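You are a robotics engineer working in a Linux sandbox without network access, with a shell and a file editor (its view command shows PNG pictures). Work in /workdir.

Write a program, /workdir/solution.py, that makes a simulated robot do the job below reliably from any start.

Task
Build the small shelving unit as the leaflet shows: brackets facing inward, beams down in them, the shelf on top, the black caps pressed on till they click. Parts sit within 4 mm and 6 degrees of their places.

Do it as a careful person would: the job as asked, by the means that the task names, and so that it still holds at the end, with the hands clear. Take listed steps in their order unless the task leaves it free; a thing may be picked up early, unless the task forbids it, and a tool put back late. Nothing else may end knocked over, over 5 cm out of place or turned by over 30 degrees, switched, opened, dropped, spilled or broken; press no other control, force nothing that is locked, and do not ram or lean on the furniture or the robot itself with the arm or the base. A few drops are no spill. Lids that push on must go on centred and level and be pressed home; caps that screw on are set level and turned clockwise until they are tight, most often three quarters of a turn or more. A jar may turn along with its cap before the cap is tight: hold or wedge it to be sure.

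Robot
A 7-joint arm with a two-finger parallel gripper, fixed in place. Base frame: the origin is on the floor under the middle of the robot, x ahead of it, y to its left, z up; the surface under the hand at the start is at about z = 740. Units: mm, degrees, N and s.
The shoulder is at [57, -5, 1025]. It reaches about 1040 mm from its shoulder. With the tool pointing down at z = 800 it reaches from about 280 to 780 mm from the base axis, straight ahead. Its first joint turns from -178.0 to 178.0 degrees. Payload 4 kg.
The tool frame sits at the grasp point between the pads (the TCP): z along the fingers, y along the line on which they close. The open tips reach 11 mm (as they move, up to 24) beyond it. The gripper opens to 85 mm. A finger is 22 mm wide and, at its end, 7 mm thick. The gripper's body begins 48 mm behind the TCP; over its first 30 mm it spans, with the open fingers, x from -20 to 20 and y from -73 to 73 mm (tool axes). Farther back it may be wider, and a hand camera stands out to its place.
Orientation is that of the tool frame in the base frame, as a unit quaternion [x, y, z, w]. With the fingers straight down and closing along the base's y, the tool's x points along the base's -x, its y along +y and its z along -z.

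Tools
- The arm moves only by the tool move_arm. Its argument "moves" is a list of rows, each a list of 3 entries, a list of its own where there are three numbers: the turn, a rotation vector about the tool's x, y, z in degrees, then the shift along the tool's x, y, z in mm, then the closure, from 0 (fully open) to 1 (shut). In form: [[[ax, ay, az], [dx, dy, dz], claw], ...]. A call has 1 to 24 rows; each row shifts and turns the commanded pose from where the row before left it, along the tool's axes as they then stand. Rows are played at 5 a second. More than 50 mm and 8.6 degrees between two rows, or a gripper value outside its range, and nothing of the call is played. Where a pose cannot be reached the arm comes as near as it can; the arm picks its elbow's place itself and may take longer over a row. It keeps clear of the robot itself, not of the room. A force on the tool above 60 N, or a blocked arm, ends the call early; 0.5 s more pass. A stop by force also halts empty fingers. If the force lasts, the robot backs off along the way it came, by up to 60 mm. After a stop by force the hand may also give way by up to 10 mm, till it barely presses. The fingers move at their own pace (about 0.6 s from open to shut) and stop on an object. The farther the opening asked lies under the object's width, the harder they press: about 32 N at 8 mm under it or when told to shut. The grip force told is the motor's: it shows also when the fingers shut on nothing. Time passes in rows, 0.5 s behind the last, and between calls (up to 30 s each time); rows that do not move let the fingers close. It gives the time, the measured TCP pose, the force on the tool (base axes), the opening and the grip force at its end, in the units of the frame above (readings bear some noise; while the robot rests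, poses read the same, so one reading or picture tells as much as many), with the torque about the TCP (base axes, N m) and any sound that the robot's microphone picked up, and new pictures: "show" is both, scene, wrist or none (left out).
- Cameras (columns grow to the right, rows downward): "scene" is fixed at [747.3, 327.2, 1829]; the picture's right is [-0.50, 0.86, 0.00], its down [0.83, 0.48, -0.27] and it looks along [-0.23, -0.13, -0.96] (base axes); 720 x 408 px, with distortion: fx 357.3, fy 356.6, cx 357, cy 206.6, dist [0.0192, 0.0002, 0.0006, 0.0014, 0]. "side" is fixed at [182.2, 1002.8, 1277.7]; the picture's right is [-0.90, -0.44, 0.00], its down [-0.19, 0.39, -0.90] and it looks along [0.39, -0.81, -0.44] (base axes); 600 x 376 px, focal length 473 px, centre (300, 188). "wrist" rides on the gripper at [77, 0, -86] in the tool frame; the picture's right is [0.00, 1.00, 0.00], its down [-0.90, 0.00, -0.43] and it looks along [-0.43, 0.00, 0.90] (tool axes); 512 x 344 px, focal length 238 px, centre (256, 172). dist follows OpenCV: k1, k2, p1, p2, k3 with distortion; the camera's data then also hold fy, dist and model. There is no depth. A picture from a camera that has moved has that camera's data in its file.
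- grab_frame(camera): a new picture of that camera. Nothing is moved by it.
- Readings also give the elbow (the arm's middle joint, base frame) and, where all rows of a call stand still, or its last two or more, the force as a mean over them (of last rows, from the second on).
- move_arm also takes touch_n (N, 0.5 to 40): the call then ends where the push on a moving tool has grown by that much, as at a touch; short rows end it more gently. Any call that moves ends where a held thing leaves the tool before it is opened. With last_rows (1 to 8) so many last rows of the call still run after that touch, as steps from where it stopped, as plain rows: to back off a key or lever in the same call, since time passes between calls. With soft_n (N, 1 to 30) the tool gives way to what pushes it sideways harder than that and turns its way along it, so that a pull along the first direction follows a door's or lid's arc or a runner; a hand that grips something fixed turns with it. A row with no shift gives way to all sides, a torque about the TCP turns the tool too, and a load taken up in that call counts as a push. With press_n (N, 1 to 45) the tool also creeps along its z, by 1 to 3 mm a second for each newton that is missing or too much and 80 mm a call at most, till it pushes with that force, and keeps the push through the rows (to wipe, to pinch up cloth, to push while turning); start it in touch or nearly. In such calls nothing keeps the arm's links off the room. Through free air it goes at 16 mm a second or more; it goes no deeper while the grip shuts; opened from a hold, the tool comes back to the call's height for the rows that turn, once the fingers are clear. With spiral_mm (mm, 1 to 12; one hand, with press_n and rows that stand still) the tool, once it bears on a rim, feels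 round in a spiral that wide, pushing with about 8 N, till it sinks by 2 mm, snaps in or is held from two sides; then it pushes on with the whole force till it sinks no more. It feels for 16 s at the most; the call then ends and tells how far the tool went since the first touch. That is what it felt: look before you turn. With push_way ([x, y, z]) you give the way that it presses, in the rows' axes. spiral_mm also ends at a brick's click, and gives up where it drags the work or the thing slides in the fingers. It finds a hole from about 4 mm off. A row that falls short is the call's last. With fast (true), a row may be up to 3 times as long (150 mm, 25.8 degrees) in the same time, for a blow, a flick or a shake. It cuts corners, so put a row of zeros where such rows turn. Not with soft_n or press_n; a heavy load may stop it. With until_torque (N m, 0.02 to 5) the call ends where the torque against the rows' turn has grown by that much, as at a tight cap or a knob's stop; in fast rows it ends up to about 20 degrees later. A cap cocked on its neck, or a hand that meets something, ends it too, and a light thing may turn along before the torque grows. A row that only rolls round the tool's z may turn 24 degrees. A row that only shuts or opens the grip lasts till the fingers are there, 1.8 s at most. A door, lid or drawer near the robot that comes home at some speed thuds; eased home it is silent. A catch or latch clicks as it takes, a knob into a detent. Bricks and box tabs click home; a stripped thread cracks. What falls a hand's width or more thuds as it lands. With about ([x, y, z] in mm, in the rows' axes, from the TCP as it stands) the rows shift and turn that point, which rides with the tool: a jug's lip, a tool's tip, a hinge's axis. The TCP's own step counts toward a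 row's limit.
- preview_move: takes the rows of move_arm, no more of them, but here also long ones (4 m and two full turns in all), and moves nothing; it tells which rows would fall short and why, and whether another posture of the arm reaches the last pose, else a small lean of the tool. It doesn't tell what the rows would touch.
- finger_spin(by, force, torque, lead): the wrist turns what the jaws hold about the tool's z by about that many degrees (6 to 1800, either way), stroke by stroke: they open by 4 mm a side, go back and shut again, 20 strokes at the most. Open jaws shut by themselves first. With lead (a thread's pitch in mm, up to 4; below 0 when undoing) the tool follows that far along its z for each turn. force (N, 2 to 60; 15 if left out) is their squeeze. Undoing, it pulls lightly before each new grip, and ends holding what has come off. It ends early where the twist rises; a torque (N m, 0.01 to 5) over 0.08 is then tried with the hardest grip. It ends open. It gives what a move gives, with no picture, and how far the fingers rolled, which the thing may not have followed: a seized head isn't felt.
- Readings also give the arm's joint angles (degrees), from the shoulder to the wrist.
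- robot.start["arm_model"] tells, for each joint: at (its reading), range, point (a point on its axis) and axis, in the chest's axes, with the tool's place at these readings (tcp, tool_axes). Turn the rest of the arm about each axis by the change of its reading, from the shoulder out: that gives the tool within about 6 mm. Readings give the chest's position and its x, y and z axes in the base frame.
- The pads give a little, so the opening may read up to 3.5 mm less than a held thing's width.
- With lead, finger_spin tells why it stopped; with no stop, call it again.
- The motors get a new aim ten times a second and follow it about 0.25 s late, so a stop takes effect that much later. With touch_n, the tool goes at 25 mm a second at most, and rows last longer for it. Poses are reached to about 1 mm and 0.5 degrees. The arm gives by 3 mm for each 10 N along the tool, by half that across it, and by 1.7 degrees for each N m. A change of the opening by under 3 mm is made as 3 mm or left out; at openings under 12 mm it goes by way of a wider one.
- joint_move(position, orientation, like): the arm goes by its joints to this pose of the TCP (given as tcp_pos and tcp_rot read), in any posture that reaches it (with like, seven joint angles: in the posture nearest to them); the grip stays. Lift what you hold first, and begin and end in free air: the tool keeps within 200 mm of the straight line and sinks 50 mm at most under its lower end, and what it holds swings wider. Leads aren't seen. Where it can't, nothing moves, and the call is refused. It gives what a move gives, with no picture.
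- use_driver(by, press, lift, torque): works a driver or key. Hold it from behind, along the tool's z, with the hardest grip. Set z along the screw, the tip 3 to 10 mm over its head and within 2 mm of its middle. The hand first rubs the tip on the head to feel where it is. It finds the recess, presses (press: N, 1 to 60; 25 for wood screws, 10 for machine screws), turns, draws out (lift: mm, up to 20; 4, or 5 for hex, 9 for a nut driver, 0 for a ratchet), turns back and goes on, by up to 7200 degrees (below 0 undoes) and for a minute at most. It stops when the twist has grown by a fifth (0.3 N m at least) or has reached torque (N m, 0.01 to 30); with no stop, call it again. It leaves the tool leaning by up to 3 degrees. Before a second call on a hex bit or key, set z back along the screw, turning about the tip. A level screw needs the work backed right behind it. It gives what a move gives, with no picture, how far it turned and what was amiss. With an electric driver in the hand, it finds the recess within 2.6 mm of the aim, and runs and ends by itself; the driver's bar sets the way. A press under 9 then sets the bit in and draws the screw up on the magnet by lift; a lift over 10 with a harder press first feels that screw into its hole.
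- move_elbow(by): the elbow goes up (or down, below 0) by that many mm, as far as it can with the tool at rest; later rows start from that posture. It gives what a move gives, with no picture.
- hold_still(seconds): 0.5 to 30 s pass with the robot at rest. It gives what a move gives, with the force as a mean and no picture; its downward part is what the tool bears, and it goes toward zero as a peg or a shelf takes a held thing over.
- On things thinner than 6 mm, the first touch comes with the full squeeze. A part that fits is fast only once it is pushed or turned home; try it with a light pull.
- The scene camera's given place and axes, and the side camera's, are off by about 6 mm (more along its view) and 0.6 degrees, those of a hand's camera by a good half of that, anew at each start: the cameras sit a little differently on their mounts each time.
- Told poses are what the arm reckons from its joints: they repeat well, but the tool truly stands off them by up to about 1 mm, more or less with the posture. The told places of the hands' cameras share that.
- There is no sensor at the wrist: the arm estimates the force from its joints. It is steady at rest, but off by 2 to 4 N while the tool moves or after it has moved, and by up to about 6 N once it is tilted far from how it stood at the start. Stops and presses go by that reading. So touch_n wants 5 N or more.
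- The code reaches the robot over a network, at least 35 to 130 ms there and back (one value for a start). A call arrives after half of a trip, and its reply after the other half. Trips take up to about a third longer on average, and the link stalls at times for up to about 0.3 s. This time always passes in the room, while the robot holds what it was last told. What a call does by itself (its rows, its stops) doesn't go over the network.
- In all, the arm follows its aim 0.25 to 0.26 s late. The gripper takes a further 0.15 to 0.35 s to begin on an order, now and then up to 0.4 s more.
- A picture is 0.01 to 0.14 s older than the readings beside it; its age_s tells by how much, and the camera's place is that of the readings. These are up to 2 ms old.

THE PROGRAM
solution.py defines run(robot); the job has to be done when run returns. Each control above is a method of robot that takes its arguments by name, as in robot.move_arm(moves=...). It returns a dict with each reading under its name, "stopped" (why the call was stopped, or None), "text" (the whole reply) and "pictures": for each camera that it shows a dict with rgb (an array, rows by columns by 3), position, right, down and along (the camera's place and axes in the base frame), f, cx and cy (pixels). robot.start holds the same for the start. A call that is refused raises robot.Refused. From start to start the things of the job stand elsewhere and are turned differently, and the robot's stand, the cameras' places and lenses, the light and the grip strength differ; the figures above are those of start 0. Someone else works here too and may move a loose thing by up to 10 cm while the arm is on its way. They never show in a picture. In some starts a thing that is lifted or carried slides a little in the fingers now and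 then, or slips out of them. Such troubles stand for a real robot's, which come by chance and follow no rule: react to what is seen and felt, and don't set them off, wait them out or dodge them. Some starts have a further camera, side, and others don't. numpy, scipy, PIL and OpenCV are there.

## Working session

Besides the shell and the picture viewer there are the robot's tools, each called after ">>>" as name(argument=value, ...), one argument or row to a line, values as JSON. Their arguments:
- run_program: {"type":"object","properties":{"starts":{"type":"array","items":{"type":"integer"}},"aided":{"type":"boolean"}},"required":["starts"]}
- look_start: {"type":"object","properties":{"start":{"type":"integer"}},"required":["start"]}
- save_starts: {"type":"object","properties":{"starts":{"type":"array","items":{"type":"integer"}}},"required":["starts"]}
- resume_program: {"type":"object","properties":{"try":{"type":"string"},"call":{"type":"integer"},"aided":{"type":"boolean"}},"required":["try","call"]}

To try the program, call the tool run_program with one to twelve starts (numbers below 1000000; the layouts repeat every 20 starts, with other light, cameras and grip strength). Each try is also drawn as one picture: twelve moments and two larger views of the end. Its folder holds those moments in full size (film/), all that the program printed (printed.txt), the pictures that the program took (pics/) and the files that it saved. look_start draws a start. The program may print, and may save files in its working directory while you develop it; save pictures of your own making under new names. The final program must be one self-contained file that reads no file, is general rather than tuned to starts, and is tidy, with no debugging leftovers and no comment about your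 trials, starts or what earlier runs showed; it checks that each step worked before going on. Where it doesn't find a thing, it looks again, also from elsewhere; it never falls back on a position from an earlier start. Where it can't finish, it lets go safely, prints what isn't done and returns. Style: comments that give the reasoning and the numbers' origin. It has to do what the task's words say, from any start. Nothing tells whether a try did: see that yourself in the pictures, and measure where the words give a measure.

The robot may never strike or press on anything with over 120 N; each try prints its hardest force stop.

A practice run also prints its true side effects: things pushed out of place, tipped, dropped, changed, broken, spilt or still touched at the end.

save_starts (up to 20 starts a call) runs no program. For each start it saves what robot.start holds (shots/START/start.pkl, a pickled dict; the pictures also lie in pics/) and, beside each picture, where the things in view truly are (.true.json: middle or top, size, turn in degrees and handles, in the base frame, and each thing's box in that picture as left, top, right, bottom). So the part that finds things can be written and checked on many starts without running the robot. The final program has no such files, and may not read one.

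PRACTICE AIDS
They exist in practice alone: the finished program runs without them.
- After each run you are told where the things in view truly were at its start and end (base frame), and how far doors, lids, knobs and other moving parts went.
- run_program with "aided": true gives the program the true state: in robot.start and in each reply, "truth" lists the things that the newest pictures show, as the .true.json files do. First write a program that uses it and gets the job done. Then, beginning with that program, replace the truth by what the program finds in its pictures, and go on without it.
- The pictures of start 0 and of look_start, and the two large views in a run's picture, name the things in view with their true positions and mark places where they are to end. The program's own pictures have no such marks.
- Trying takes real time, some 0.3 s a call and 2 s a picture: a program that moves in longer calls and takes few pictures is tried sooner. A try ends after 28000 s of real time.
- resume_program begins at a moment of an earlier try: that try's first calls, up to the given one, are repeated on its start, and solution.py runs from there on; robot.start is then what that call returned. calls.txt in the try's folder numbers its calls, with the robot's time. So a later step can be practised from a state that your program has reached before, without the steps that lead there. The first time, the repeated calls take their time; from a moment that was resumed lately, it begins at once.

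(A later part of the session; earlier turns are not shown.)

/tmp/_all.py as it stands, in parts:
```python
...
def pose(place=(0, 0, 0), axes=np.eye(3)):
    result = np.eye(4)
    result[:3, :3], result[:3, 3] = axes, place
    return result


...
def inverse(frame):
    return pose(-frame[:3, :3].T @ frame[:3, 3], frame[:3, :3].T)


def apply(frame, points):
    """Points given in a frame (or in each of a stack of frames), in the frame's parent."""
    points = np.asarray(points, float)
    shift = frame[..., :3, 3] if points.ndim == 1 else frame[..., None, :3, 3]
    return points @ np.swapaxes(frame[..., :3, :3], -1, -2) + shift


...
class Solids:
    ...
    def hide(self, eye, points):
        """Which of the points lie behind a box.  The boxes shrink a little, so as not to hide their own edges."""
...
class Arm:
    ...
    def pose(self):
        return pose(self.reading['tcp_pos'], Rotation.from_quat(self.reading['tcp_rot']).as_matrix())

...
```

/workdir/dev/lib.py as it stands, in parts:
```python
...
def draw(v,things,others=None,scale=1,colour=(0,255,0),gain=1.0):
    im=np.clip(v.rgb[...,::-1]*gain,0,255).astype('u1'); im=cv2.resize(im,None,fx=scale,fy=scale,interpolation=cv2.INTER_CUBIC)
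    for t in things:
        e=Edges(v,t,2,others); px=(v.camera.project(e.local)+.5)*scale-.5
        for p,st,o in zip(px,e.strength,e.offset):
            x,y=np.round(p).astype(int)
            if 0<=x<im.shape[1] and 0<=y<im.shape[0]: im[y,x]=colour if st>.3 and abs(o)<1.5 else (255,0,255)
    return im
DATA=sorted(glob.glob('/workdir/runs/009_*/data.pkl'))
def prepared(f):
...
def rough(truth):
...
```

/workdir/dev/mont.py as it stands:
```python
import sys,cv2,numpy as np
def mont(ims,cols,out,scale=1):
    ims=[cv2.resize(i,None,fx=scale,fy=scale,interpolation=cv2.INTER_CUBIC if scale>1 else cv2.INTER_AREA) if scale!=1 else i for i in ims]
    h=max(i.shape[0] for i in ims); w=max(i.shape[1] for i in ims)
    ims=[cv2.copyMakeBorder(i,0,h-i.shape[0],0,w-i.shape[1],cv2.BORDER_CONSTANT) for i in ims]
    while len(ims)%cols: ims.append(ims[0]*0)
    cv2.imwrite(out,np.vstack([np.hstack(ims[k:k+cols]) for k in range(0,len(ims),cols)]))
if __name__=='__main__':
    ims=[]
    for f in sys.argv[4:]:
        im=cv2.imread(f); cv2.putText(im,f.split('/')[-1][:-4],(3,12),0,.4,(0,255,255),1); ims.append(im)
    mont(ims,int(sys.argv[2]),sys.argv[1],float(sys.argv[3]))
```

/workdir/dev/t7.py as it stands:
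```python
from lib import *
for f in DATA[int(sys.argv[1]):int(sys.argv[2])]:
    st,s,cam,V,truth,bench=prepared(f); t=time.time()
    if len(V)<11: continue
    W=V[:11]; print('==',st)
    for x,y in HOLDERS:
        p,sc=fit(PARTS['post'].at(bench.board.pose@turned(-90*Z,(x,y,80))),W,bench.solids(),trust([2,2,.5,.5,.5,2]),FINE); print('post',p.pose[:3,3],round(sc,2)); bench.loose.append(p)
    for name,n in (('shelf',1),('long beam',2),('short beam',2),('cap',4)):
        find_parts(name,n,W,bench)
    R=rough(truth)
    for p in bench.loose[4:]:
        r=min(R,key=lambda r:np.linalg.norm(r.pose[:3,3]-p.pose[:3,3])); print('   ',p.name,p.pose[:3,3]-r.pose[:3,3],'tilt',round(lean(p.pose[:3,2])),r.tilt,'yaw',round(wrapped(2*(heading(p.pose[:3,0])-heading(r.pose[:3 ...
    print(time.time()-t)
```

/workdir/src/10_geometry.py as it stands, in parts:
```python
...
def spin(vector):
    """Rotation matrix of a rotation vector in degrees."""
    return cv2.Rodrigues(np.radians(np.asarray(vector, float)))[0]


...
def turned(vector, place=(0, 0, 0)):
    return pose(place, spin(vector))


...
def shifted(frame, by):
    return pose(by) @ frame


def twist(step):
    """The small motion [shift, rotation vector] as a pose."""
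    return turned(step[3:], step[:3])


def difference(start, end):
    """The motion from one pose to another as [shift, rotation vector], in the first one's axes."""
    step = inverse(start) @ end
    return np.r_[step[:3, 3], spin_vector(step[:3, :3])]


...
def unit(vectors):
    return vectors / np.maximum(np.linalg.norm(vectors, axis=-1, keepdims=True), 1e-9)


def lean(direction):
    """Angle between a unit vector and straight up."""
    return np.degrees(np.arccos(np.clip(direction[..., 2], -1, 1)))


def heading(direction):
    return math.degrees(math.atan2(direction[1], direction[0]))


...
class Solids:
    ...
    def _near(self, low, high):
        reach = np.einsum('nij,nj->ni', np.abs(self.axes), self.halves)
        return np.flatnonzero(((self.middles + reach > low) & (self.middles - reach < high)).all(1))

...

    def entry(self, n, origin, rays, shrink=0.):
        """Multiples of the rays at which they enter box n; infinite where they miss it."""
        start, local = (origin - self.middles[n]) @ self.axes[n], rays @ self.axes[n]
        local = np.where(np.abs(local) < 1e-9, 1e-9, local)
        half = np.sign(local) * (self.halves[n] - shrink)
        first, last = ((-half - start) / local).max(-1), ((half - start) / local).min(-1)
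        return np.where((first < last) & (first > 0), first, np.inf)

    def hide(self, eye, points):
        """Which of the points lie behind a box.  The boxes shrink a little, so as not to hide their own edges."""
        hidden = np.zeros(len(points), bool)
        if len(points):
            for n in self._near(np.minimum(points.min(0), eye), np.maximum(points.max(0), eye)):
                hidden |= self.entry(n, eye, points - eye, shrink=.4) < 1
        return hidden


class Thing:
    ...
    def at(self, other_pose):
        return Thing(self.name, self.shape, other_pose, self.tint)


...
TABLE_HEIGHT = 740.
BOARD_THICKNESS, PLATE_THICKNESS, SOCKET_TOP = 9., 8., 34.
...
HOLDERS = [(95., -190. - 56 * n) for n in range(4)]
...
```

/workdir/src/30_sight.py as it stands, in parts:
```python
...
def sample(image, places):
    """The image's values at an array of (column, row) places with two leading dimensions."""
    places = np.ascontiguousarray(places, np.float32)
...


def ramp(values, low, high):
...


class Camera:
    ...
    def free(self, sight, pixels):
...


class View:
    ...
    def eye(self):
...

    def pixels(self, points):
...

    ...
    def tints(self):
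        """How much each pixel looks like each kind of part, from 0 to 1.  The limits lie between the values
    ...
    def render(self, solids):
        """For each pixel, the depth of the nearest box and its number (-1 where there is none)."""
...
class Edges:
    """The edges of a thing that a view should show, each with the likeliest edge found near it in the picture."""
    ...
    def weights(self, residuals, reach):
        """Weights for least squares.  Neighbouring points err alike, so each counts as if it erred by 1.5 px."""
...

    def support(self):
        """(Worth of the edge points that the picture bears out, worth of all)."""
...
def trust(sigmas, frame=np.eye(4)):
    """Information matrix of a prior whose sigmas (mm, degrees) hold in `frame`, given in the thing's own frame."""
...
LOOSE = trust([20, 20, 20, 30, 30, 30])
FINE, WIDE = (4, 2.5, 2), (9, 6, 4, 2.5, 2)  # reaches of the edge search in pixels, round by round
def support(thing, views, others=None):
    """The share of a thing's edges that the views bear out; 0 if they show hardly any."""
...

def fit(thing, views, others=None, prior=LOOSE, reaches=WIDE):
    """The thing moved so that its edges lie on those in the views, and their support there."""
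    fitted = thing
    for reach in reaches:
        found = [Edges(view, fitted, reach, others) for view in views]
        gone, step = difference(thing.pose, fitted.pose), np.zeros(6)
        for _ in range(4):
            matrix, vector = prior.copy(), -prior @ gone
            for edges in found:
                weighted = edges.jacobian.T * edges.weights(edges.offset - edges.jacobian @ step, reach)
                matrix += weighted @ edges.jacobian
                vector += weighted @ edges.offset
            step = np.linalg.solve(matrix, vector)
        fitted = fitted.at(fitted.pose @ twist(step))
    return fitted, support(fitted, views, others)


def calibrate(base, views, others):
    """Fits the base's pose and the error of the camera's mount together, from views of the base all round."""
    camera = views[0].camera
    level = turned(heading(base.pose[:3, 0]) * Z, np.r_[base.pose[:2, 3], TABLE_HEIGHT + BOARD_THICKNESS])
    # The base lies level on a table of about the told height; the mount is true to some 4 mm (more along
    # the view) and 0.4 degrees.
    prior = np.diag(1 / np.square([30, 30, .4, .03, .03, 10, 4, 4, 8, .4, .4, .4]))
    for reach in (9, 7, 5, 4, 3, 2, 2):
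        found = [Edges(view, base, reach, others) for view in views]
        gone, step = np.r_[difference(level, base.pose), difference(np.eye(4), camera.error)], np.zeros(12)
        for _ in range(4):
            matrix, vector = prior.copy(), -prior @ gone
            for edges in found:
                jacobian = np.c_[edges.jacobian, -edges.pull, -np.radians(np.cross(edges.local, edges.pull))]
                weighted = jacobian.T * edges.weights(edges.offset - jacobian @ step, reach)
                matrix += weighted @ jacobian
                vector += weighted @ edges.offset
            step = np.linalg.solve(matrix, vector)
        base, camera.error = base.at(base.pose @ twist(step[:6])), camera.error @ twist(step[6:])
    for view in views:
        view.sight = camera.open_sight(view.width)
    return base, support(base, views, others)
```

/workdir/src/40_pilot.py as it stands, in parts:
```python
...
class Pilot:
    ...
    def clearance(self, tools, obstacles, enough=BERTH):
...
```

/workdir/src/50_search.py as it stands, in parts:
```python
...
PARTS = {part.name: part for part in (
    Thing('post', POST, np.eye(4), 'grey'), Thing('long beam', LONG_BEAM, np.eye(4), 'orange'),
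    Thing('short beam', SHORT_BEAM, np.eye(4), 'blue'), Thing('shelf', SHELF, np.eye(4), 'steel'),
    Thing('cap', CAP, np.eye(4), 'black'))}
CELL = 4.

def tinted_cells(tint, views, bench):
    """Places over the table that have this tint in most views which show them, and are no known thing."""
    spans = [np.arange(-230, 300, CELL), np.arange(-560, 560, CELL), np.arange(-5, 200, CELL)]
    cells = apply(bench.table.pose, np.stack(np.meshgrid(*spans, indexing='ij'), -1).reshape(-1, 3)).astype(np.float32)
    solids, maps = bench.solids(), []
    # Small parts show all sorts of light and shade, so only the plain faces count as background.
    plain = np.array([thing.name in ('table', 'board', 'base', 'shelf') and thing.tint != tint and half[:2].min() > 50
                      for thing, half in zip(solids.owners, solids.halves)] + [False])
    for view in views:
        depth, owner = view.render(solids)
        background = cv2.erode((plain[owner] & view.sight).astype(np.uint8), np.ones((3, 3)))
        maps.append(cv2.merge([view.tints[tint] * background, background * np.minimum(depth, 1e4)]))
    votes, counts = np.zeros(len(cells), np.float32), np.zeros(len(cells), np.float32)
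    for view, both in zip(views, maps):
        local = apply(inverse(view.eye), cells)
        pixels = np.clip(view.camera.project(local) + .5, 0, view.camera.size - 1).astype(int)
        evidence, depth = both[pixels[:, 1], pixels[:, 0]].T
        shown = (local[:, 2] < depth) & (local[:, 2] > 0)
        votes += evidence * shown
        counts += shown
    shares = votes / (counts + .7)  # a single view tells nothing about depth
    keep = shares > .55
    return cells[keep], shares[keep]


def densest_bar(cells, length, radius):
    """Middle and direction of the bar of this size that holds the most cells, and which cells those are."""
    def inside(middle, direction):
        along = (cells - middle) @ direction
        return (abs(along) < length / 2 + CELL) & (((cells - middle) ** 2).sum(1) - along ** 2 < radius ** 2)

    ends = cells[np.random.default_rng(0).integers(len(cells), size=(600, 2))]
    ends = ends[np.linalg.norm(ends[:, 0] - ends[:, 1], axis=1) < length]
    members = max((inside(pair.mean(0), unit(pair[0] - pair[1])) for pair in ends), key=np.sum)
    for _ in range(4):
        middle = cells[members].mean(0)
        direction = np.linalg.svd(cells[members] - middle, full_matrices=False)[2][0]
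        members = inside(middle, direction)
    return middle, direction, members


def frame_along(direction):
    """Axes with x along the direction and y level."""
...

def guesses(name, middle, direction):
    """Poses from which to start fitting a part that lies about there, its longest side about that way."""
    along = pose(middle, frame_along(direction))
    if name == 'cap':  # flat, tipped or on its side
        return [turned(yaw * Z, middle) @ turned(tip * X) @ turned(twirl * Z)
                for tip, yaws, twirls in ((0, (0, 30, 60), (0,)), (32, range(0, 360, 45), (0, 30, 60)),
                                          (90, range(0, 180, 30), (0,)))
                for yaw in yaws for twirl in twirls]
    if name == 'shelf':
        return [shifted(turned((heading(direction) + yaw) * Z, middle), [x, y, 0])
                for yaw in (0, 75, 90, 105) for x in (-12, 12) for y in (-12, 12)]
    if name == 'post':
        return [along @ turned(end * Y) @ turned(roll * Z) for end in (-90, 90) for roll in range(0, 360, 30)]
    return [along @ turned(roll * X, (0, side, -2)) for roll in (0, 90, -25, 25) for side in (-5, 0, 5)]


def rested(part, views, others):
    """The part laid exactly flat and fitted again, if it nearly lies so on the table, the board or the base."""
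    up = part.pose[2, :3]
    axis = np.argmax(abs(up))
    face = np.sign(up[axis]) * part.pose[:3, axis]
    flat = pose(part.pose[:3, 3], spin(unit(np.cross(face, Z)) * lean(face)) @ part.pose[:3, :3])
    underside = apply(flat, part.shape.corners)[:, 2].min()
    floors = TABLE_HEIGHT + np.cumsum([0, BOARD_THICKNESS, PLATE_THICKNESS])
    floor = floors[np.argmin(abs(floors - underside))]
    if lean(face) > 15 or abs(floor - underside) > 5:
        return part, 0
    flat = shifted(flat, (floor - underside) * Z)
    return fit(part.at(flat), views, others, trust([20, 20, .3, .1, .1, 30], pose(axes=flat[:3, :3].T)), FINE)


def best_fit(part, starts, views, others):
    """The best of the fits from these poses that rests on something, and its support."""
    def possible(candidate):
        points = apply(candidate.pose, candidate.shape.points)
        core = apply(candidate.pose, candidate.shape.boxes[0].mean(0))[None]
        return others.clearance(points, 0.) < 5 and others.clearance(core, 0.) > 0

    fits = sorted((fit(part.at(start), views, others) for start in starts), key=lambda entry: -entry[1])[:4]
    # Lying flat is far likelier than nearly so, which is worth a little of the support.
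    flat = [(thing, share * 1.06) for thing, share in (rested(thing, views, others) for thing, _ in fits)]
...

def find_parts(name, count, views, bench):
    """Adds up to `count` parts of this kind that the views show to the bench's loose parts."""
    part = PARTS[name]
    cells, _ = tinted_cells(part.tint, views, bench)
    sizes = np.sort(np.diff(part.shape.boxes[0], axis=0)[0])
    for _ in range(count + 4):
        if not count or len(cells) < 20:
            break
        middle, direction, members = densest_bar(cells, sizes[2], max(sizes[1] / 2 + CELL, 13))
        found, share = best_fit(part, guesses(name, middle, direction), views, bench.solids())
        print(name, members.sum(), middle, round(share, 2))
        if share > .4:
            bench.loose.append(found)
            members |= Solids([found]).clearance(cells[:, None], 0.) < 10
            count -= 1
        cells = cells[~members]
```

```bash
cd /workdir/dev; python3 - <<'E'
p='../src/50_search.py'; s=open(p).read()
i=s.index("def tinted_cells"); j=s.index("def densest_bar")
s=s[:i]+'''def tinted_cells(part, views, bench):
    """Places over the table that have the part's tint in most views which show them, and are no known thing."""
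    grid = bench.table.pose @ pose([-230, -560, -5], CELL * np.eye(3))
    columns, rows = np.meshgrid(np.arange(133, dtype=np.float32), np.arange(280, dtype=np.float32))
    votes, counts = np.zeros((2, 51, *rows.shape), np.float32)
    solids = bench.solids()
    # Small things show all sorts of light and shade, so only large faces count as background.
    plain = np.array([half[:2].min() > 50 and thing.tint != part.tint
                      for thing, half in zip(solids.owners, solids.halves)] + [False])
    for view in views:
        camera, evidence = view.camera, view.tints[part.tint]
        if part.name == 'cap':  # a dark patch of over 45 px is a shadow
            evidence = cv2.morphologyEx(evidence, cv2.MORPH_TOPHAT, np.ones((45, 45)))
        depth, owner = view.render(solids)
        background = cv2.erode((plain[owner] & view.sight).astype(np.uint8), np.ones((3, 3)))
        maps = cv2.merge([evidence, background * np.minimum(depth, 1e4)])
        lens = np.c_[np.diag([camera.focal, camera.focal, 1])[:, :2], np.r_[camera.centre, 1]]
        projection = (lens @ (inverse(view.eye) @ grid)[:3]).astype(np.float32)
        for layer in range(len(votes)):
            plane = np.c_[projection[:, :2], projection[:, 3] + layer * projection[:, 2]]
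            seen = cv2.warpPerspective(maps, plane, rows.shape[::-1], flags=cv2.WARP_INVERSE_MAP | cv2.INTER_NEAREST)
            distance = plane[2, 0] * columns + plane[2, 1] * rows + plane[2, 2]
            shown = (distance > 0) & (distance < seen[..., 1])
            votes[layer] += seen[..., 0] * shown
            counts[layer] += shown
    # The .8 keeps out what only one view shows, which tells nothing about depth.
    cells = apply(grid, np.argwhere(votes / (counts + .8) > .56)[:, ::-1])
    if part.name in ('cap', 'shelf') and len(cells):  # these stay close to what they lie on
        cells = cells[solids.clearance(cells[:, None], 0.) < 22]
    return cells


'''+s[j:]
s=s.replace("cells, _ = tinted_cells(part.tint, views, bench)","cells = tinted_cells(part, views, bench)")
s=s.replace("""        found, share = best_fit(part, guesses(name, middle, direction), views, bench.solids())
""","""        solids = bench.solids()
        showing = [view for view in views if view.camera.free(view.sight, view.pixels(middle))
                   and not solids.hide(view.eye[:3, 3], middle[None])[0]] or views
        nearest = sorted(showing, key=lambda view: np.linalg.norm(view.eye[:3, 3] - middle))[:4]
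        found, share = best_fit(part, guesses(name, middle, direction), nearest, solids)
""")
s=s.replace("size=(600, 2))]\n    ends = ends[np.linalg.norm(ends[:, 0] - ends[:, 1], axis=1) < length]","size=(3000, 2))]\n    ends = ends[np.linalg.norm(ends[:, 0] - ends[:, 1], axis=1) < length][:150]")
open(p,'w').write(s)
E
python3 t7.py 0 10 | grep -v ^post
```

```text
== 110
shelf 9918 [613.29 331.83 764.87] 0
shelf 1399 [825.27 193.1  753.46] 0.48
long beam 1441 [ 626.39 -263.78  768.22] 0.82
long beam 1473 [ 710.55 -326.12  756.31] 0.74
short beam 647 [415.16 -75.85 760.94] 0.69
short beam 610 [ 421.94 -128.61  762.19] 0.71
cap 240 [572.61 471.23 754.58] 0.72
cap 204 [388.23 161.18 752.11] 0.75
cap 179 [452.61 396.45 760.08] 0.69
cap 175 [494.74 255.39 759.63] 0.75
    shelf [ 229.78 -149.62   -9.37] tilt 4 0 yaw 79.3
    long beam [-0.24  0.76 -1.48] tilt 1 0 yaw -0.1
    long beam [-0.65  1.42 -0.06] tilt 90 90 yaw -0.2
    short beam [0.19 1.02 0.35] tilt 12 9 yaw 0.3
    short beam [ 0.64  1.56 -0.15] tilt 0 0 yaw 0.4
    cap [ 1.03  1.58 -1.92] tilt 34 30 yaw -4.2
    cap [ 0.91  1.47 -0.11] tilt 0 180 yaw -88.1
    cap [ 0.4   0.91 -1.52] tilt 3 0 yaw -89.9
    cap [ 0.55  1.26 -2.41] tilt 9 0 yaw 89.0
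8.198326110839844
== 131
shelf 9813 [662.69 431.89 764.74] 0.55
long beam 1271 [ 655.63 -129.99  785.28] 0.34
long beam 1340 [ 637.57 -110.47  766.74] 0.82
long beam 899 [665.31 -95.99 763.56] 0.57
short beam 650 [ 512.19 -207.83  763.91] 0.8
short beam 494 [567.6  -40.19 764.43] 0.78
cap 240 [474.43 237.98 758.2 ] 0.83
cap 229 [528.37 505.09 760.18] 0.82
cap 236 [509.66 594.33 752.06] 0.79
cap 222 [440.75 187.59 752.02] 0.82
    shelf [13.71  1.41 -0.79] tilt 0 0 yaw 0.2
    long beam [ 0.44  1.65 -0.17] tilt 0 0 yaw 0.1
    long beam [26.56 20.87  0.08] tilt 0 0 yaw -0.5
    short beam [ 0.55  1.19 -0.03] tilt 0 0 yaw 0.5
    short beam [-0.25  1.42 -0.11] tilt 0 0 yaw 0.4
    cap [-0.53  0.82 -0.1 ] tilt 0 0 yaw 88.8
    cap [-0.73  0.46 -0.1 ] tilt 0 0 yaw -0.3
    cap [-0.41  0.69 -0.05] tilt 0 180 yaw -88.7
    cap [ 0.11  0.73 -0.11] tilt 0 180 yaw -0.2
8.378301858901978
== 152
shelf 8854 [594.45 311.35 762.27] 0.88
long beam 1519 [ 591.13 -213.21  765.15] 0.91
long beam 1481 [ 636.73 -213.86  766.55] 0.85
short beam 573 [ 459.92 -240.32  760.81] 0.78
short beam 400 [ 544.85 -212.54  765.12] 0.75
cap 272 [604.6  472.   754.78] 0.76
cap 215 [508.19 417.63 759.98] 0.76
cap 190 [500.85 159.76 759.2 ] 0.8
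cap 173 [491.81  44.01 759.33] 0.83
    shelf [-0.31 -0.68  0.16] tilt 5 5 yaw -0.3
    long beam [ 0.13  0.27 -0.35] tilt 0 0 yaw 0.0
    long beam [-0.61  0.68 -2.15] tilt 7 0 yaw -0.0
    short beam [ 0.15  0.32 -2.45] tilt 11 13 yaw -0.1
    short beam [ 0.8   0.99 -2.21] tilt 5 0 yaw 0.0
    cap [-0.74 -0.55 -0.91] tilt 15 18 yaw 4.3
    cap [-0.19  0.51 -2.13] tilt 3 0 yaw -89.7
    cap [ 0.53  0.67 -2.53] tilt 11 0 yaw -0.4
    cap [ 0.17  0.89 -2.78] tilt 1 0 yaw -0.8
7.9457316398620605
== 196
shelf 9950 [611.84 280.34 764.75] 0
shelf 89 [855.36 492.81 755.57] 0.3
shelf 57 [856.46 262.92 758.34] 0.34
shelf 11 [ 397.33 -231.53  761.66] 0.14
long beam 1456 [ 538.59 -264.24  765.85] 0.69
long beam 1442 [ 585.1  -264.91  763.82] 0.64
short beam 779 [ 709.64 -102.94  759.4 ] 0.75
short beam 574 [ 428.83 -216.57  762.28] 0.71
cap 278 [575.64 413.8  755.84] 0.59
cap 227 [415.63  66.99 756.08] 0.69
cap 216 [670.59 125.37 759.99] 0.76
cap 184 [469.46 296.27 759.45] 0.68
    long beam [-0.58 -0.12 -0.65] tilt 2 0 yaw -0.3
    long beam [ 0.53 -0.46 -3.2 ] tilt 10 0 yaw -0.4
    short beam [-2.81 -1.85 -0.19] tilt 9 12 yaw -0.7
    short beam [ 0.65  1.04 -0.21] tilt 0 0 yaw -1.5
    cap [ 1.11 -1.68 -0.96] tilt 29 27 yaw -1.8
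    cap [-0.81 -0.64 -2.38] tilt 28 27 yaw -84.7
    cap [-0.8  -0.55 -3.77] tilt 12 0 yaw -89.2
    cap [-1.15 -0.12 -2.19] tilt 2 0 yaw -89.6
9.54734992980957
== 20
shelf 10078 [562.54 382.4  764.64] 0
shelf 100 [318.59 622.66 750.98] 0.13
shelf 26 [760.43 357.73 755.3 ] 0.41
long beam 1702 [672.38  20.95 755.6 ] 0.75
long beam 1319 [ 490.62 -162.34  764.04] 0.79
short beam 494 [ 398.49 -162.68  764.13] 0.75
short beam 382 [ 444.56 -159.93  765.85] 0.63
cap 257 [363.46  94.44 754.46] 0.79
cap 216 [449.35 396.9  759.62] 0.83
cap 214 [547.84 542.65 751.69] 0.84
cap 187 [391.36 363.23 759.55] 0.83
    shelf [216.66 -37.21 -14.09] tilt 0 0 yaw -12.5
    long beam [-0.32 -0.16 -0.87] tilt 90 90 yaw -0.7
    long beam [-0.45 -0.48 -3.28] tilt 1 0 yaw -0.1
    short beam [-0.28  0.87 -1.48] tilt 2 0 yaw -0.1
    short beam [-0.84  1.32 -2.23] tilt 1 0 yaw -0.0
    cap [-0.65  0.56 -1.91] tilt 29 30 yaw -0.8
    cap [-0.62  0.59 -0.03] tilt 0 0 yaw 0.7
    cap [ 0.68  0.34 -0.07] tilt 0 0 yaw -0.2
    cap [-0.76  0.95  0.02] tilt 0 0 yaw 89.6
9.030045747756958
== 218
shelf 10079 [664.51 384.53 765.21] 0
shelf 455 [867.84 355.89 754.53] 0.45
long beam 1347 [ 591.97 -163.09  766.44] 0.75
long beam 1358 [ 637.52 -163.05  765.01] 0.74
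short beam 585 [459.8   45.01 759.26] 0.74
short beam 563 [ 511.49 -257.7   763.28] 0.62
cap 237 [464.09 362.54 755.2 ] 0.66
cap 183 [589.54 542.53 752.04] 0.7
cap 166 [510.57 537.22 751.91] 0.7
cap 166 [546.68 348.08 759.86] 0.65
    shelf [211.8  -37.99  -7.49] tilt 6 0 yaw -5.7
    long beam [ 0.32  1.77 -0.16] tilt 0 0 yaw -0.2
    long beam [-0.66  1.01 -3.26] tilt 11 0 yaw -0.3
    short beam [ 0.48  2.17 -3.17] tilt 9 9 yaw -0.3
    short beam [ 0.9   2.17 -3.29] tilt 7 0 yaw -0.2
    cap [ 0.66  2.54 -4.93] tilt 0 26 yaw -0.6
    cap [ 1.16  2.52 -1.65] tilt 24 0 yaw -87.0
    cap [ 0.09  1.86 -2.38] tilt 15 0 yaw 89.2
    cap [ 0.54  2.06 -2.16] tilt 4 0 yaw 89.6
8.472456455230713
== 41
shelf 9965 [463.67 279.03 764.68] 0
shelf 56 [705.01 163.21 757.67] 0.45
long beam 1416 [ 437.55 -267.07  763.92] 0.75
long beam 1453 [ 390.92 -266.53  764.46] 0.8
short beam 488 [ 301.28 -194.59  764.01] 0.72
short beam 432 [ 472.22 -319.14  765.62] 0.56
cap 202 [323.95 376.37 759.85] 0.76
cap 200 [339.86 319.9  759.71] 0.73
cap 210 [286.31 208.64 759.6 ] 0.72
cap 177 [284.61  52.58 759.26] 0.76
    shelf [ 249.05 -127.15   -1.35] tilt 11 0 yaw 20.9
    long beam [ 0.24 -2.19  0.05] tilt 0 0 yaw -0.1
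    long beam [ 0.26 -1.46  0.03] tilt 0 0 yaw -0.3
    short beam [ 0.46 -1.08 -0.22] tilt 0 0 yaw -0.4
    short beam [ 0.07 -1.51  0.06] tilt 0 0 yaw 0.2
    cap [ 0.84 -1.77 -0.09] tilt 0 0 yaw 90.0
    cap [ 0.13 -1.45 -2.03] tilt 5 0 yaw 0.3
    cap [-0.64 -0.58 -3.85] tilt 6 0 yaw 0.7
    cap [-0.86 -1.15 -3.09] tilt 9 0 yaw -1.2
9.341859579086304
== 63
shelf 9766 [561.72 331.84 764.72] 0
shelf 2477 [319.59 -14.16 752.27] 0.34
shelf 1102 [319.45 546.47 751.66] 0.17
shelf 596 [314.83 150.51 752.33] 0.21
shelf 168 [307.52 363.52 750.75] 0.34
long beam 1511 [ 491.11 -215.38  767.3 ] 0.84
long beam 1384 [ 536.61 -214.69  764.21] 0.77
short beam 870 [359.88  -8.17 754.89] 0.76
short beam 545 [ 398.48 -230.79  762.49] 0.76
cap 255 [573.21 484.33 752.24] 0.71
cap 227 [460.08 409.82 759.86] 0.79
cap 216 [640.   168.55 759.54] 0.78
cap 184 [404.81 222.42 759.52] 0.82
    long beam [-0.56 -0.52 -0.22] tilt 0 0 yaw -0.1
    long beam [-0.92 -0.56 -0.3 ] tilt 0 0 yaw -0.0
    short beam [ 0.51 -0.04  1.59] tilt 72 90 yaw -0.3
    short beam [ 0.03  0.28 -0.19] tilt 0 0 yaw -0.3
    cap [-0.97 -2.05 -0.05] tilt 0 0 yaw -88.2
    cap [-0.18 -1.41 -0.07] tilt 0 0 yaw 1.4
    cap [-0.11  0.03 -3.22] tilt 9 0 yaw -88.9
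    cap [-0.66  0.02  0.02] tilt 0 0 yaw -89.8
10.522633075714111
== 86
shelf 9824 [463.08 230.01 764.79] 0
shelf 15 [ 242.83 -171.05  762.01] 0.16
long beam 1570 [ 393.76 -315.83  764.03] 0.83
long beam 1365 [ 439.72 -312.02  764.27] 0.73
short beam 790 [ 263.84 -186.91  759.83] 0.7
short beam 381 [ 347.22 -317.32  765.48] 0.71
cap 260 [268.77  82.83 755.92] 0.7
cap 265 [342.41 360.19 756.12] 0.6
cap 204 [393.69 390.43 751.15] 0.75
cap 196 [283.74 -98.89 758.97] 0.76
    long beam [ 0.79 -2.64 -3.55] tilt 7 0 yaw 0.5
    long beam [-0.57 -1.44 -0.22] tilt 0 0 yaw 0.5
    short beam [ 0.27 -4.16 -2.08] tilt 12 13 yaw -0.0
    short beam [ 0.48 -2.62 -3.27] tilt 3 0 yaw 0.4
    cap [ 1.77 -0.75 -2.01] tilt 34 29 yaw 81.7
    cap [-0.82 -1.32 -2.85] tilt 4 0 yaw 1.1
    cap [-1.03 -0.95 -3.35] tilt 5 0 yaw 0.4
    cap [ 0.95 -2.34 -1.68] tilt 13 0 yaw 87.6
8.551254749298096
```

```bash
cd /workdir/dev; python3 - <<'E'
p='../src/10_geometry.py'; s=open(p).read()
s=s.replace('''    def entry(self, n, origin''','''    def contacts(self, points, within):
        """The points that are in a box or within that far of one: (their numbers, ways out, depths)."""
        found = [(np.zeros(0, int), np.zeros((0, 3)), np.zeros(0))]
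        for n in self._near(points.min(0) - within, points.max(0) + within):
            local = (points - self.middles[n]) @ self.axes[n]
            outside = np.abs(local) - self.halves[n]
            near = np.flatnonzero(np.sort(outside)[:, 1:].clip(0) @ [1e3, 1] < within)
            axis = outside[near].argmax(1)
            found.append((near, self.axes[n].T[axis] * np.sign(local[near, axis])[:, None], -outside[near, axis]))
        return [np.concatenate(column) for column in zip(*found)]

    def entry(self, n, origin''')
open(p,'w').write(s)
p='../src/30_sight.py'; s=open(p).read()
i=s.index("def fit("); j=s.index("def calibrate")
s=s[:i]+'''def fit(thing, views, others=None, prior=LOOSE, reaches=WIDE, resting=False):
    """The thing moved so that its edges lie on those in the views, and their support there.
    A resting thing is kept out of the others: the shadow at its foot would draw it into the ground."""
    fitted = thing
    for reach in reaches:
        found = [Edges(view, fitted, reach, others) for view in views]
        gone, step = difference(thing.pose, fitted.pose), np.zeros(6)
        lifts, depths = np.zeros((0, 6)), np.zeros(0)
        if resting:
            numbers, ways, depths = others.contacts(apply(fitted.pose, thing.shape.points), 4.)
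            ways = ways @ fitted.pose[:3, :3]
            lifts = np.c_[ways, np.radians(np.cross(thing.shape.points[numbers], ways))]
        for _ in range(4):
            sunk = depths > lifts @ step - .05
            matrix = prior + 10 * lifts[sunk].T @ lifts[sunk]
            vector = -prior @ gone + 10 * lifts[sunk].T @ depths[sunk]
            for edges in found:
                weighted = edges.jacobian.T * edges.weights(edges.offset - edges.jacobian @ step, reach)
                matrix += weighted @ edges.jacobian
                vector += weighted @ edges.offset
            step = np.linalg.solve(matrix, vector)
        fitted = fitted.at(fitted.pose @ twist(step))
    return fitted, support(fitted, views, others)


'''+s[j:]
open(p,'w').write(s)
p='../src/50_search.py'; s=open(p).read()
i=s.index("def guesses"); j=s.index("def find_parts")
s=s[:i]+'''def guesses(name, middle, direction):
    """Poses from which to start fitting a part that lies about there, its longest side about that way."""
    along = pose(middle, frame_along(direction))
    if name == 'cap':  # flat, tipped or on its side
        return [turned(yaw * Z, middle) @ turned(tip * X) @ turned(twirl * Z)
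                for tip, yaws, twirls in ((0, (0, 30, 60), (0,)), (32, range(0, 360, 45), (0, 30, 60)),
                                          (90, range(0, 180, 30), (0,)))
                for yaw in yaws for twirl in twirls]
    if name == 'shelf':
        return [turned((heading(direction) + yaw) * Z, middle) for yaw in range(0, 180, 10)]
    if name == 'post':
        return [along @ turned(end * Y) @ turned(roll * Z) for end in (-90, 90) for roll in range(0, 360, 30)]
    return [along @ turned(roll * X, (0, side, -2)) for roll in (0, 90, -25, 25) for side in (-5, 0, 5)]


def laid_flat(part):
    """The part's pose with a face exactly on the table, the board or the base, if it nearly lies so."""
    axis = np.argmax(abs(part.pose[2, :3]))
    face = np.sign(part.pose[2, axis]) * part.pose[:3, axis]
    flat = pose(part.pose[:3, 3], spin(unit(np.cross(face, Z)) * lean(face)) @ part.pose[:3, :3])
    gaps = TABLE_HEIGHT + np.cumsum([0, BOARD_THICKNESS, PLATE_THICKNESS]) - apply(flat, part.shape.corners)[:, 2].min()
    gap = min(gaps, key=abs)
    return shifted(flat, gap * Z) if lean(face) < 15 and abs(gap) < 4.5 else None


def tint_share(part, views, others):
    """How much of what the views show of the part has its tint."""
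    points = apply(part.pose, part.shape.boxes[0].mean(0) + .6 * (part.shape.points - part.shape.boxes[0].mean(0)))
    values = [np.zeros(1)]
    for view in views:
        pixels = view.pixels(points)
        shown = view.camera.free(view.sight, pixels) & ~others.hide(view.eye[:3, 3], points)
        values.append(sample(view.tints[part.tint], pixels[None])[0][shown])
    return np.concatenate(values).mean()


def best_fit(part, starts, views, others):
    """The best of the fits from these poses, and its score: its support, if it rests on something in its tint."""
    def attempt(start, prior=LOOSE, reaches=WIDE):
        fitted, share = fit(part.at(start), views, others, prior, reaches, resting=True)
        depths = others.contacts(apply(fitted.pose, part.shape.points), 5.)[2]
        rests = len(depths) > 0 and depths.max() < 2
        return fitted, share * rests * float(ramp(tint_share(fitted, views, others), .15, .45))

    def best(entries):
        return max(entries, key=lambda entry: entry[1])

    found = best(map(attempt, starts))
    # A part fits nearly as well when slid along its long edges, so that is tried till it no longer helps.
    slides = [axis * share * size for axis, size in zip((X, Y, Z), np.diff(part.shape.boxes[0], axis=0)[0])
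              if size > 100 for share in (-.14, -.06, .06, .14)]
    for _ in range(3):
        earlier, found = found, best([found] + [attempt(found[0].pose @ pose(slide)) for slide in slides])
        if found[1] < earlier[1] + .02:
            break
    flat = laid_flat(found[0])
    if flat is not None:  # lying flat is far likelier than nearly so, which is worth a sixth of the support
        lying = attempt(flat, trust([20, 20, .1, .03, .03, 30], pose(axes=flat[:3, :3].T)), FINE)
        if lying[1] > found[1] * .85:
            return lying
    return found


'''+s[j:]
s=s.replace("        print(name, members.sum(), middle, round(share, 2))\n","        print('  ', name, members.sum(), middle, round(share, 2)) if share<.6 else None\n")
open(p,'w').write(s)
E
cat > t7.py <<'E'
from lib import *
for f in DATA[int(sys.argv[1]):int(sys.argv[2])]:
    st,s,cam,V,truth,bench=prepared(f); t=time.time()
    if len(V)<11: continue
    W=V[:11]; print('==',st)
    for x,y in HOLDERS:
        p,sc=fit(PARTS['post'].at(bench.board.pose@turned(-90*Z,(x,y,80))),W,bench.solids(),trust([2,2,.5,.5,.5,2]),FINE); bench.loose.append(p)
    for name,n in (('shelf',1),('long beam',2),('short beam',2),('cap',4)):
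        find_parts(name,n,W,bench)
    R=rough(truth); out=[]
    for p in bench.loose[4:]:
        r=min(R,key=lambda r:np.linalg.norm(r.pose[:3,3]-p.pose[:3,3])); d=p.pose[:3,3]-r.pose[:3,3]
        out.append('%s %.1f/%.1f t%d/%d'%(p.name[:5],np.linalg.norm(d[:2]),d[2],round(lean(p.pose[:3,2])),r.tilt))
    print(' | '.join(out),round(time.time()-t))
    pickle.dump([(p.name,p.pose) for p in bench.loose],open(f'/tmp/loose{st}.pkl','wb'))
E
(python3 t7.py 0 5 > /tmp/o1 &  python3 t7.py 5 10 > /tmp/o2; wait); cat /tmp/o1 /tmp/o2
```

```text
== 110
shelf 1.2/-3.4 t4/0 | long  0.7/0.6 t0/0 | long  3.4/6.6 t47/90 | short 1.4/1.2 t10/9 | short 1.1/0.6 t0/0 | cap 1.0/1.4 t34/30 | cap 1.5/0.6 t0/180 | cap 0.4/0.6 t0/0 | cap 0.9/0.6 t0/0 10
== 131
   shelf 9813 [662.69 431.89 764.74] 0.52
   long beam 1271 [ 655.63 -129.99  785.28] 0.33
   long beam 899 [665.31 -95.99 763.56] 0.46
shelf 13.3/-1.0 t0/0 | long  1.3/0.5 t0/0 | long  6.2/3.0 t90/0 | short 1.0/0.4 t0/0 | short 1.5/0.5 t0/0 | cap 1.0/0.5 t0/180 | cap 1.3/0.4 t0/0 | cap 1.2/0.5 t0/0 | cap 1.0/0.4 t0/180 10
== 152
   short beam 399 [ 544.83 -212.25  764.88] 0.59
shelf 1.1/0.1 t5/5 | long  0.2/0.3 t0/0 | long  0.5/0.3 t0/0 | short 0.2/-0.3 t11/13 | short 1.2/0.3 t0/0 | cap 1.1/-0.1 t19/18 | cap 1.1/0.3 t0/0 | cap 0.9/0.3 t0/0 | cap 1.1/0.3 t0/0 9
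== 196
   shelf 9950 [611.84 280.34 764.75] 0.52
   long beam 1414 [ 584.85 -265.85  768.66] 0.52
   cap 275 [575.1  413.94 755.89] 0.58
shelf 5.4/-1.0 t6/0 | long  1.1/0.5 t0/0 | long  1.8/0.5 t0/0 | short 3.5/0.3 t9/12 | short 1.5/0.5 t0/0 | cap 2.4/0.4 t27/27 | cap 1.0/0.3 t27/27 | cap 1.7/0.5 t0/0 | cap 1.2/0.5 t0/0 9
== 20
   shelf 10078 [562.54 382.4  764.64] 0.48
   short beam 386 [ 444.51 -159.54  765.57] 0.48
shelf 4.7/-2.7 t5/0 | long  0.5/0.2 t90/90 | long  0.5/0.2 t0/0 | short 1.1/0.2 t0/0 | short 0.6/0.2 t0/0 | cap 0.8/0.1 t27/30 | cap 0.8/0.2 t0/0 | cap 0.8/0.2 t0/0 | cap 1.2/0.2 t0/0 9
== 218
   short beam 564 [ 511.5  -257.67  763.32] 0.51
shelf 1.4/-2.9 t4/0 | long  1.1/0.7 t0/0 | long  0.6/0.7 t0/0 | short 2.1/0.4 t9/9 | short 1.8/0.7 t0/0 | cap 2.8/2.7 t39/26 | cap 1.9/0.7 t0/0 | cap 1.6/0.7 t0/0 | cap 1.0/0.7 t0/0 9
== 41
   short beam 432 [ 472.22 -319.14  765.62] 0.41
shelf 2.0/-0.4 t2/0 | long  1.7/0.4 t0/0 | long  1.3/0.4 t0/0 | short 1.1/0.4 t0/0 | short 1.6/0.4 t0/0 | cap 1.3/0.4 t0/0 | cap 0.8/0.4 t0/0 | cap 1.2/0.4 t0/0 | cap 0.9/0.4 t0/0 9
== 63
shelf 0.1/-4.4 t3/0 | long  1.3/0.3 t0/0 | long  1.2/0.3 t0/0 | short 2.0/5.5 t56/90 | short 0.3/0.3 t0/0 | cap 0.9/0.3 t0/0 | cap 1.3/0.3 t0/0 | cap 0.3/0.3 t0/0 | cap 0.7/0.3 t0/0 9
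== 86
   shelf 9824 [463.08 230.01 764.79] 0.54
   long beam 1570 [ 393.76 -315.83  764.03] 0.59
   short beam 381 [ 347.23 -317.17  765.52] 0.49
   cap 265 [342.41 360.19 756.12] 0.54
   cap 254 [268.75  82.94 755.92] 0.59
shelf 8.9/-1.0 t0/0 | long  2.4/0.4 t0/0 | long  1.4/0.4 t0/0 | short 4.4/0.2 t12/13 | short 3.0/0.4 t0/0 | cap 0.7/0.3 t0/0 | cap 1.0/-0.1 t24/29 | cap 1.8/0.3 t0/0 | cap 3.0/0.3 t0/0 10
```

```bash
cd /workdir/dev; cat > t8.py <<'E'
from lib import *
ims=[]
for f in (DATA[1],DATA[5]):
    st,s,cam,V,truth,bench=prepared(f)
    sh=PARTS['shelf'].at(bench.board.pose@pose([50,270,14]))
    W=[v for v in V if 'shelf' in v.tag]+[V[9]]
    p,sc=fit(sh,W,bench.solids(),LOOSE,FINE); print(difference(sh.pose,p.pose),sc,support(sh,W,bench.solids()))
    p,sc=fit(sh,W,bench.solids(),LOOSE,FINE,True); print(difference(sh.pose,p.pose),sc)
    for v in W:
        c=v.pixels(sh.pose[:3,3]); im=draw(v,[sh],bench.solids(),2); x,y=np.clip((c*2-[290,220]).astype(int),0,[444,248]); ims.append(im[y:y+440,x:x+580])
mont(ims,3,'../v/a.png',1)
E
python3 t8.py
```

```text
[ 0.03 -0.35 -0.23  0.01 -0.1  -0.04] 0.8739721066972443 0.8439572703265728
[ 0.03 -0.35 -0.23  0.01 -0.1  -0.04] 0.8739721066972443
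[-0.31 -0.34 -0.21  0.17  0.12 -0.06] 0.8016687517352292 0.7891369718191057
[-0.31 -0.34 -0.21  0.17  0.12 -0.06] 0.8016687517352292
```

View /workdir/v/a.png

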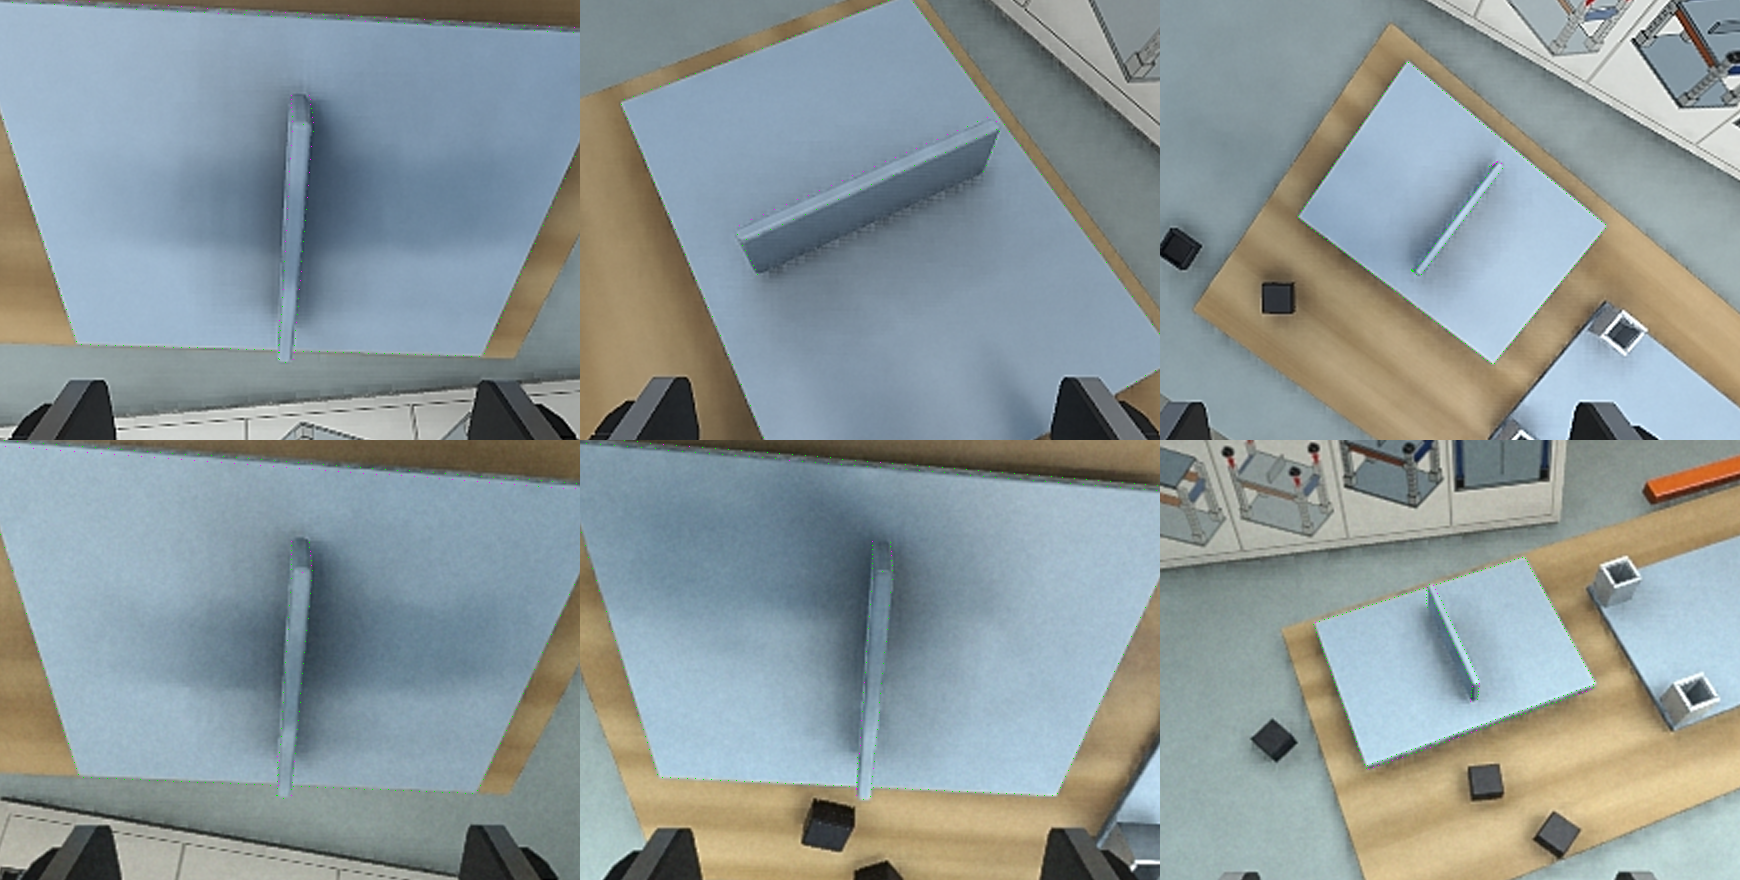

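```bash
cd /workdir/dev; python3 - <<'E'
p='../src/10_geometry.py'; s=open(p).read()
s=s.replace('''    def hide(self, eye, points):''','''    def fall(self, points):
        """How far these points can sink together before one of them lands on a box."""
        near = self._near(points.min(0) - 1000 * Z, points.max(0))
        return min([np.inf] + [self.entry(n, points, -Z).min() for n in near])

    def hide(self, eye, points):''')
open(p,'w').write(s)
p='../src/50_search.py'; s=open(p).read()
i=s.index("def laid_flat"); j=s.index("def tint_share")
s=s[:i]+'''def landed(part, start, others):
    """The pose raised or lowered till the part touches what is under it.  Only its inner three quarters
    count, so that it does not catch on an edge that it merely lies next to."""
    points = apply(start, part.shape.points)
    points[:, :2] += (start[:2, 3] - points[:, :2]) / 4
    sink = others.fall(points + 10 * Z) - 10
    return shifted(start, -sink * Z) if sink < 30 else start


def levelled(at):
    """The pose turned the shortest way till one of its axes is upright, and the angle of that turn."""
    axis = np.argmax(abs(at[2, :3]))
    face = np.sign(at[2, axis]) * at[:3, axis]
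    return pose(at[:3, 3], spin(unit(np.cross(face, Z)) * lean(face)) @ at[:3, :3]), lean(face)


'''+s[j:]
i=s.index("    found = best(map(attempt"); j=s.index("def find_parts")
s=s[:i]+'''    starts = [landed(part, start, others) for start in starts]
    found = best([attempt(start, reaches=reaches) for start in starts for reaches in (FINE, WIDE)])
    # A part fits nearly as well when slid along its long edges, so that is tried till it no longer helps.
    slides = [axis * share * size for axis, size in zip((X, Y, Z), np.diff(part.shape.boxes[0], axis=0)[0])
              if size > 100 for share in (-.14, -.06, .06, .14)]
    for _ in range(3):
        earlier, found = found, best([found] + [attempt(found[0].pose @ pose(slide)) for slide in slides])
        if found[1] < earlier[1] + .02:
            break
    flat, tilt = levelled(found[0].pose)
    if tilt < 15:  # lying flat is far likelier than nearly so, which is worth a sixth of the support
        stays_flat = trust([20, 20, .1, .03, .03, 30], pose(axes=flat[:3, :3].T))
        lying = attempt(landed(part, flat, others), stays_flat, FINE)
        if lying[1] > found[1] * .85:
            return lying
    return found


'''+s[j:]
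s=s.replace("for roll in (0, 90, -25, 25) for side in (-5, 0, 5)]","for roll in (0, 90, -25, 25) for side in (-7, 0, 7)]").replace("(0, side, -2)","(0, side, 0)")
open(p,'w').write(s)
E
(python3 t7.py 0 5 > /tmp/o1 &  python3 t7.py 5 10 > /tmp/o2; wait); cat /tmp/o1 /tmp/o2
```

```text
== 110
   shelf 9918 [613.29 331.83 764.87] 0.5
shelf 13.7/0.3 t0/0 | long  0.7/0.7 t0/0 | long  3.4/6.6 t47/90 | short 1.4/1.2 t10/9 | short 1.1/0.7 t0/0 | cap 1.2/1.1 t32/30 | cap 1.3/0.7 t0/180 | cap 1.5/0.7 t0/0 | cap 0.9/0.7 t0/0 11
== 131
   shelf 9813 [662.69 431.89 764.74] 0.52
shelf 11.0/-0.2 t0/0 | long  1.7/0.5 t0/0 | long  1.2/0.5 t0/0 | short 0.9/0.5 t0/0 | short 1.4/0.5 t0/0 | cap 1.2/0.5 t0/180 | cap 1.3/0.5 t0/0 | cap 1.2/0.5 t0/0 | cap 1.0/0.5 t0/180 12
== 152
   short beam 399 [ 544.83 -212.25  764.88] 0.59
shelf 1.1/0.1 t5/5 | long  0.2/0.3 t0/0 | long  0.5/0.3 t0/0 | short 0.2/-0.3 t11/13 | short 1.2/0.3 t0/0 | cap 1.1/-0.1 t19/18 | cap 1.1/0.4 t0/0 | cap 0.9/0.3 t0/0 | cap 1.1/0.3 t0/0 11
== 196
   shelf 9950 [611.84 280.34 764.75] 0.34
   shelf 89 [855.36 492.81 755.57] 0.04
   shelf 57 [856.46 262.92 758.34] 0.09
   shelf 11 [ 397.33 -231.53  761.66] 0.0
   long beam 1414 [ 584.85 -265.85  768.66] 0.53
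   cap 278 [575.4  413.69 755.82] 0.59
long  1.2/0.6 t0/0 | long  0.4/1.4 t9/0 | short 3.5/0.4 t9/12 | short 1.6/0.6 t0/0 | cap 2.1/0.3 t26/27 | cap 0.8/0.5 t28/27 | cap 1.6/0.6 t0/0 | cap 1.4/0.6 t0/0 15
== 20
   short beam 386 [ 444.51 -159.54  765.57] 0.48
shelf 1.4/-4.4 t4/0 | long  0.5/0.2 t90/90 | long  0.5/0.2 t0/0 | short 1.1/0.2 t0/0 | short 0.6/0.2 t0/0 | cap 0.8/0.1 t27/30 | cap 0.8/0.2 t0/0 | cap 0.8/0.2 t0/0 | cap 1.2/0.2 t0/0 12
== 218
   shelf 10079 [664.51 384.53 765.21] 0.4
   short beam 564 [ 511.5  -257.67  763.32] 0.51
shelf 15.0/0.5 t4/0 | long  1.1/0.7 t0/0 | long  0.8/0.7 t0/0 | short 2.1/0.4 t9/9 | short 1.8/0.7 t0/0 | cap 2.9/2.7 t38/26 | cap 2.0/0.8 t0/0 | cap 2.0/0.8 t0/0 | cap 1.0/0.8 t0/0 12
== 41
   short beam 432 [ 472.22 -319.14  765.62] 0.41
shelf 1.0/-4.2 t4/0 | long  1.7/0.5 t0/0 | long  1.3/0.5 t0/0 | short 1.0/0.5 t0/0 | short 1.5/0.5 t0/0 | cap 0.7/0.4 t0/0 | cap 1.3/0.4 t0/0 | cap 1.1/0.4 t0/0 | cap 0.9/0.5 t0/0 12
== 63
   shelf 9766 [561.72 331.84 764.72] 0.43
shelf 29.7/2.2 t2/0 | long  1.3/0.3 t0/0 | long  1.2/0.3 t0/0 | short 1.5/3.8 t70/90 | short 0.3/0.3 t0/0 | cap 0.9/0.3 t0/0 | cap 1.3/0.3 t0/0 | cap 0.3/0.3 t0/0 | cap 0.7/0.3 t0/0 12
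== 86
   short beam 381 [ 347.23 -317.17  765.52] 0.49
   cap 263 [342.4  360.24 756.09] 0.54
shelf 0.1/-4.0 t4/0 | long  2.3/0.9 t5/0 | long  1.4/0.4 t0/0 | short 4.3/0.2 t12/13 | short 2.8/0.4 t0/0 | cap 0.8/0.4 t0/0 | cap 1.5/0.2 t31/29 | cap 1.5/0.4 t0/0 | cap 3.0/0.4 t0/0 12
```

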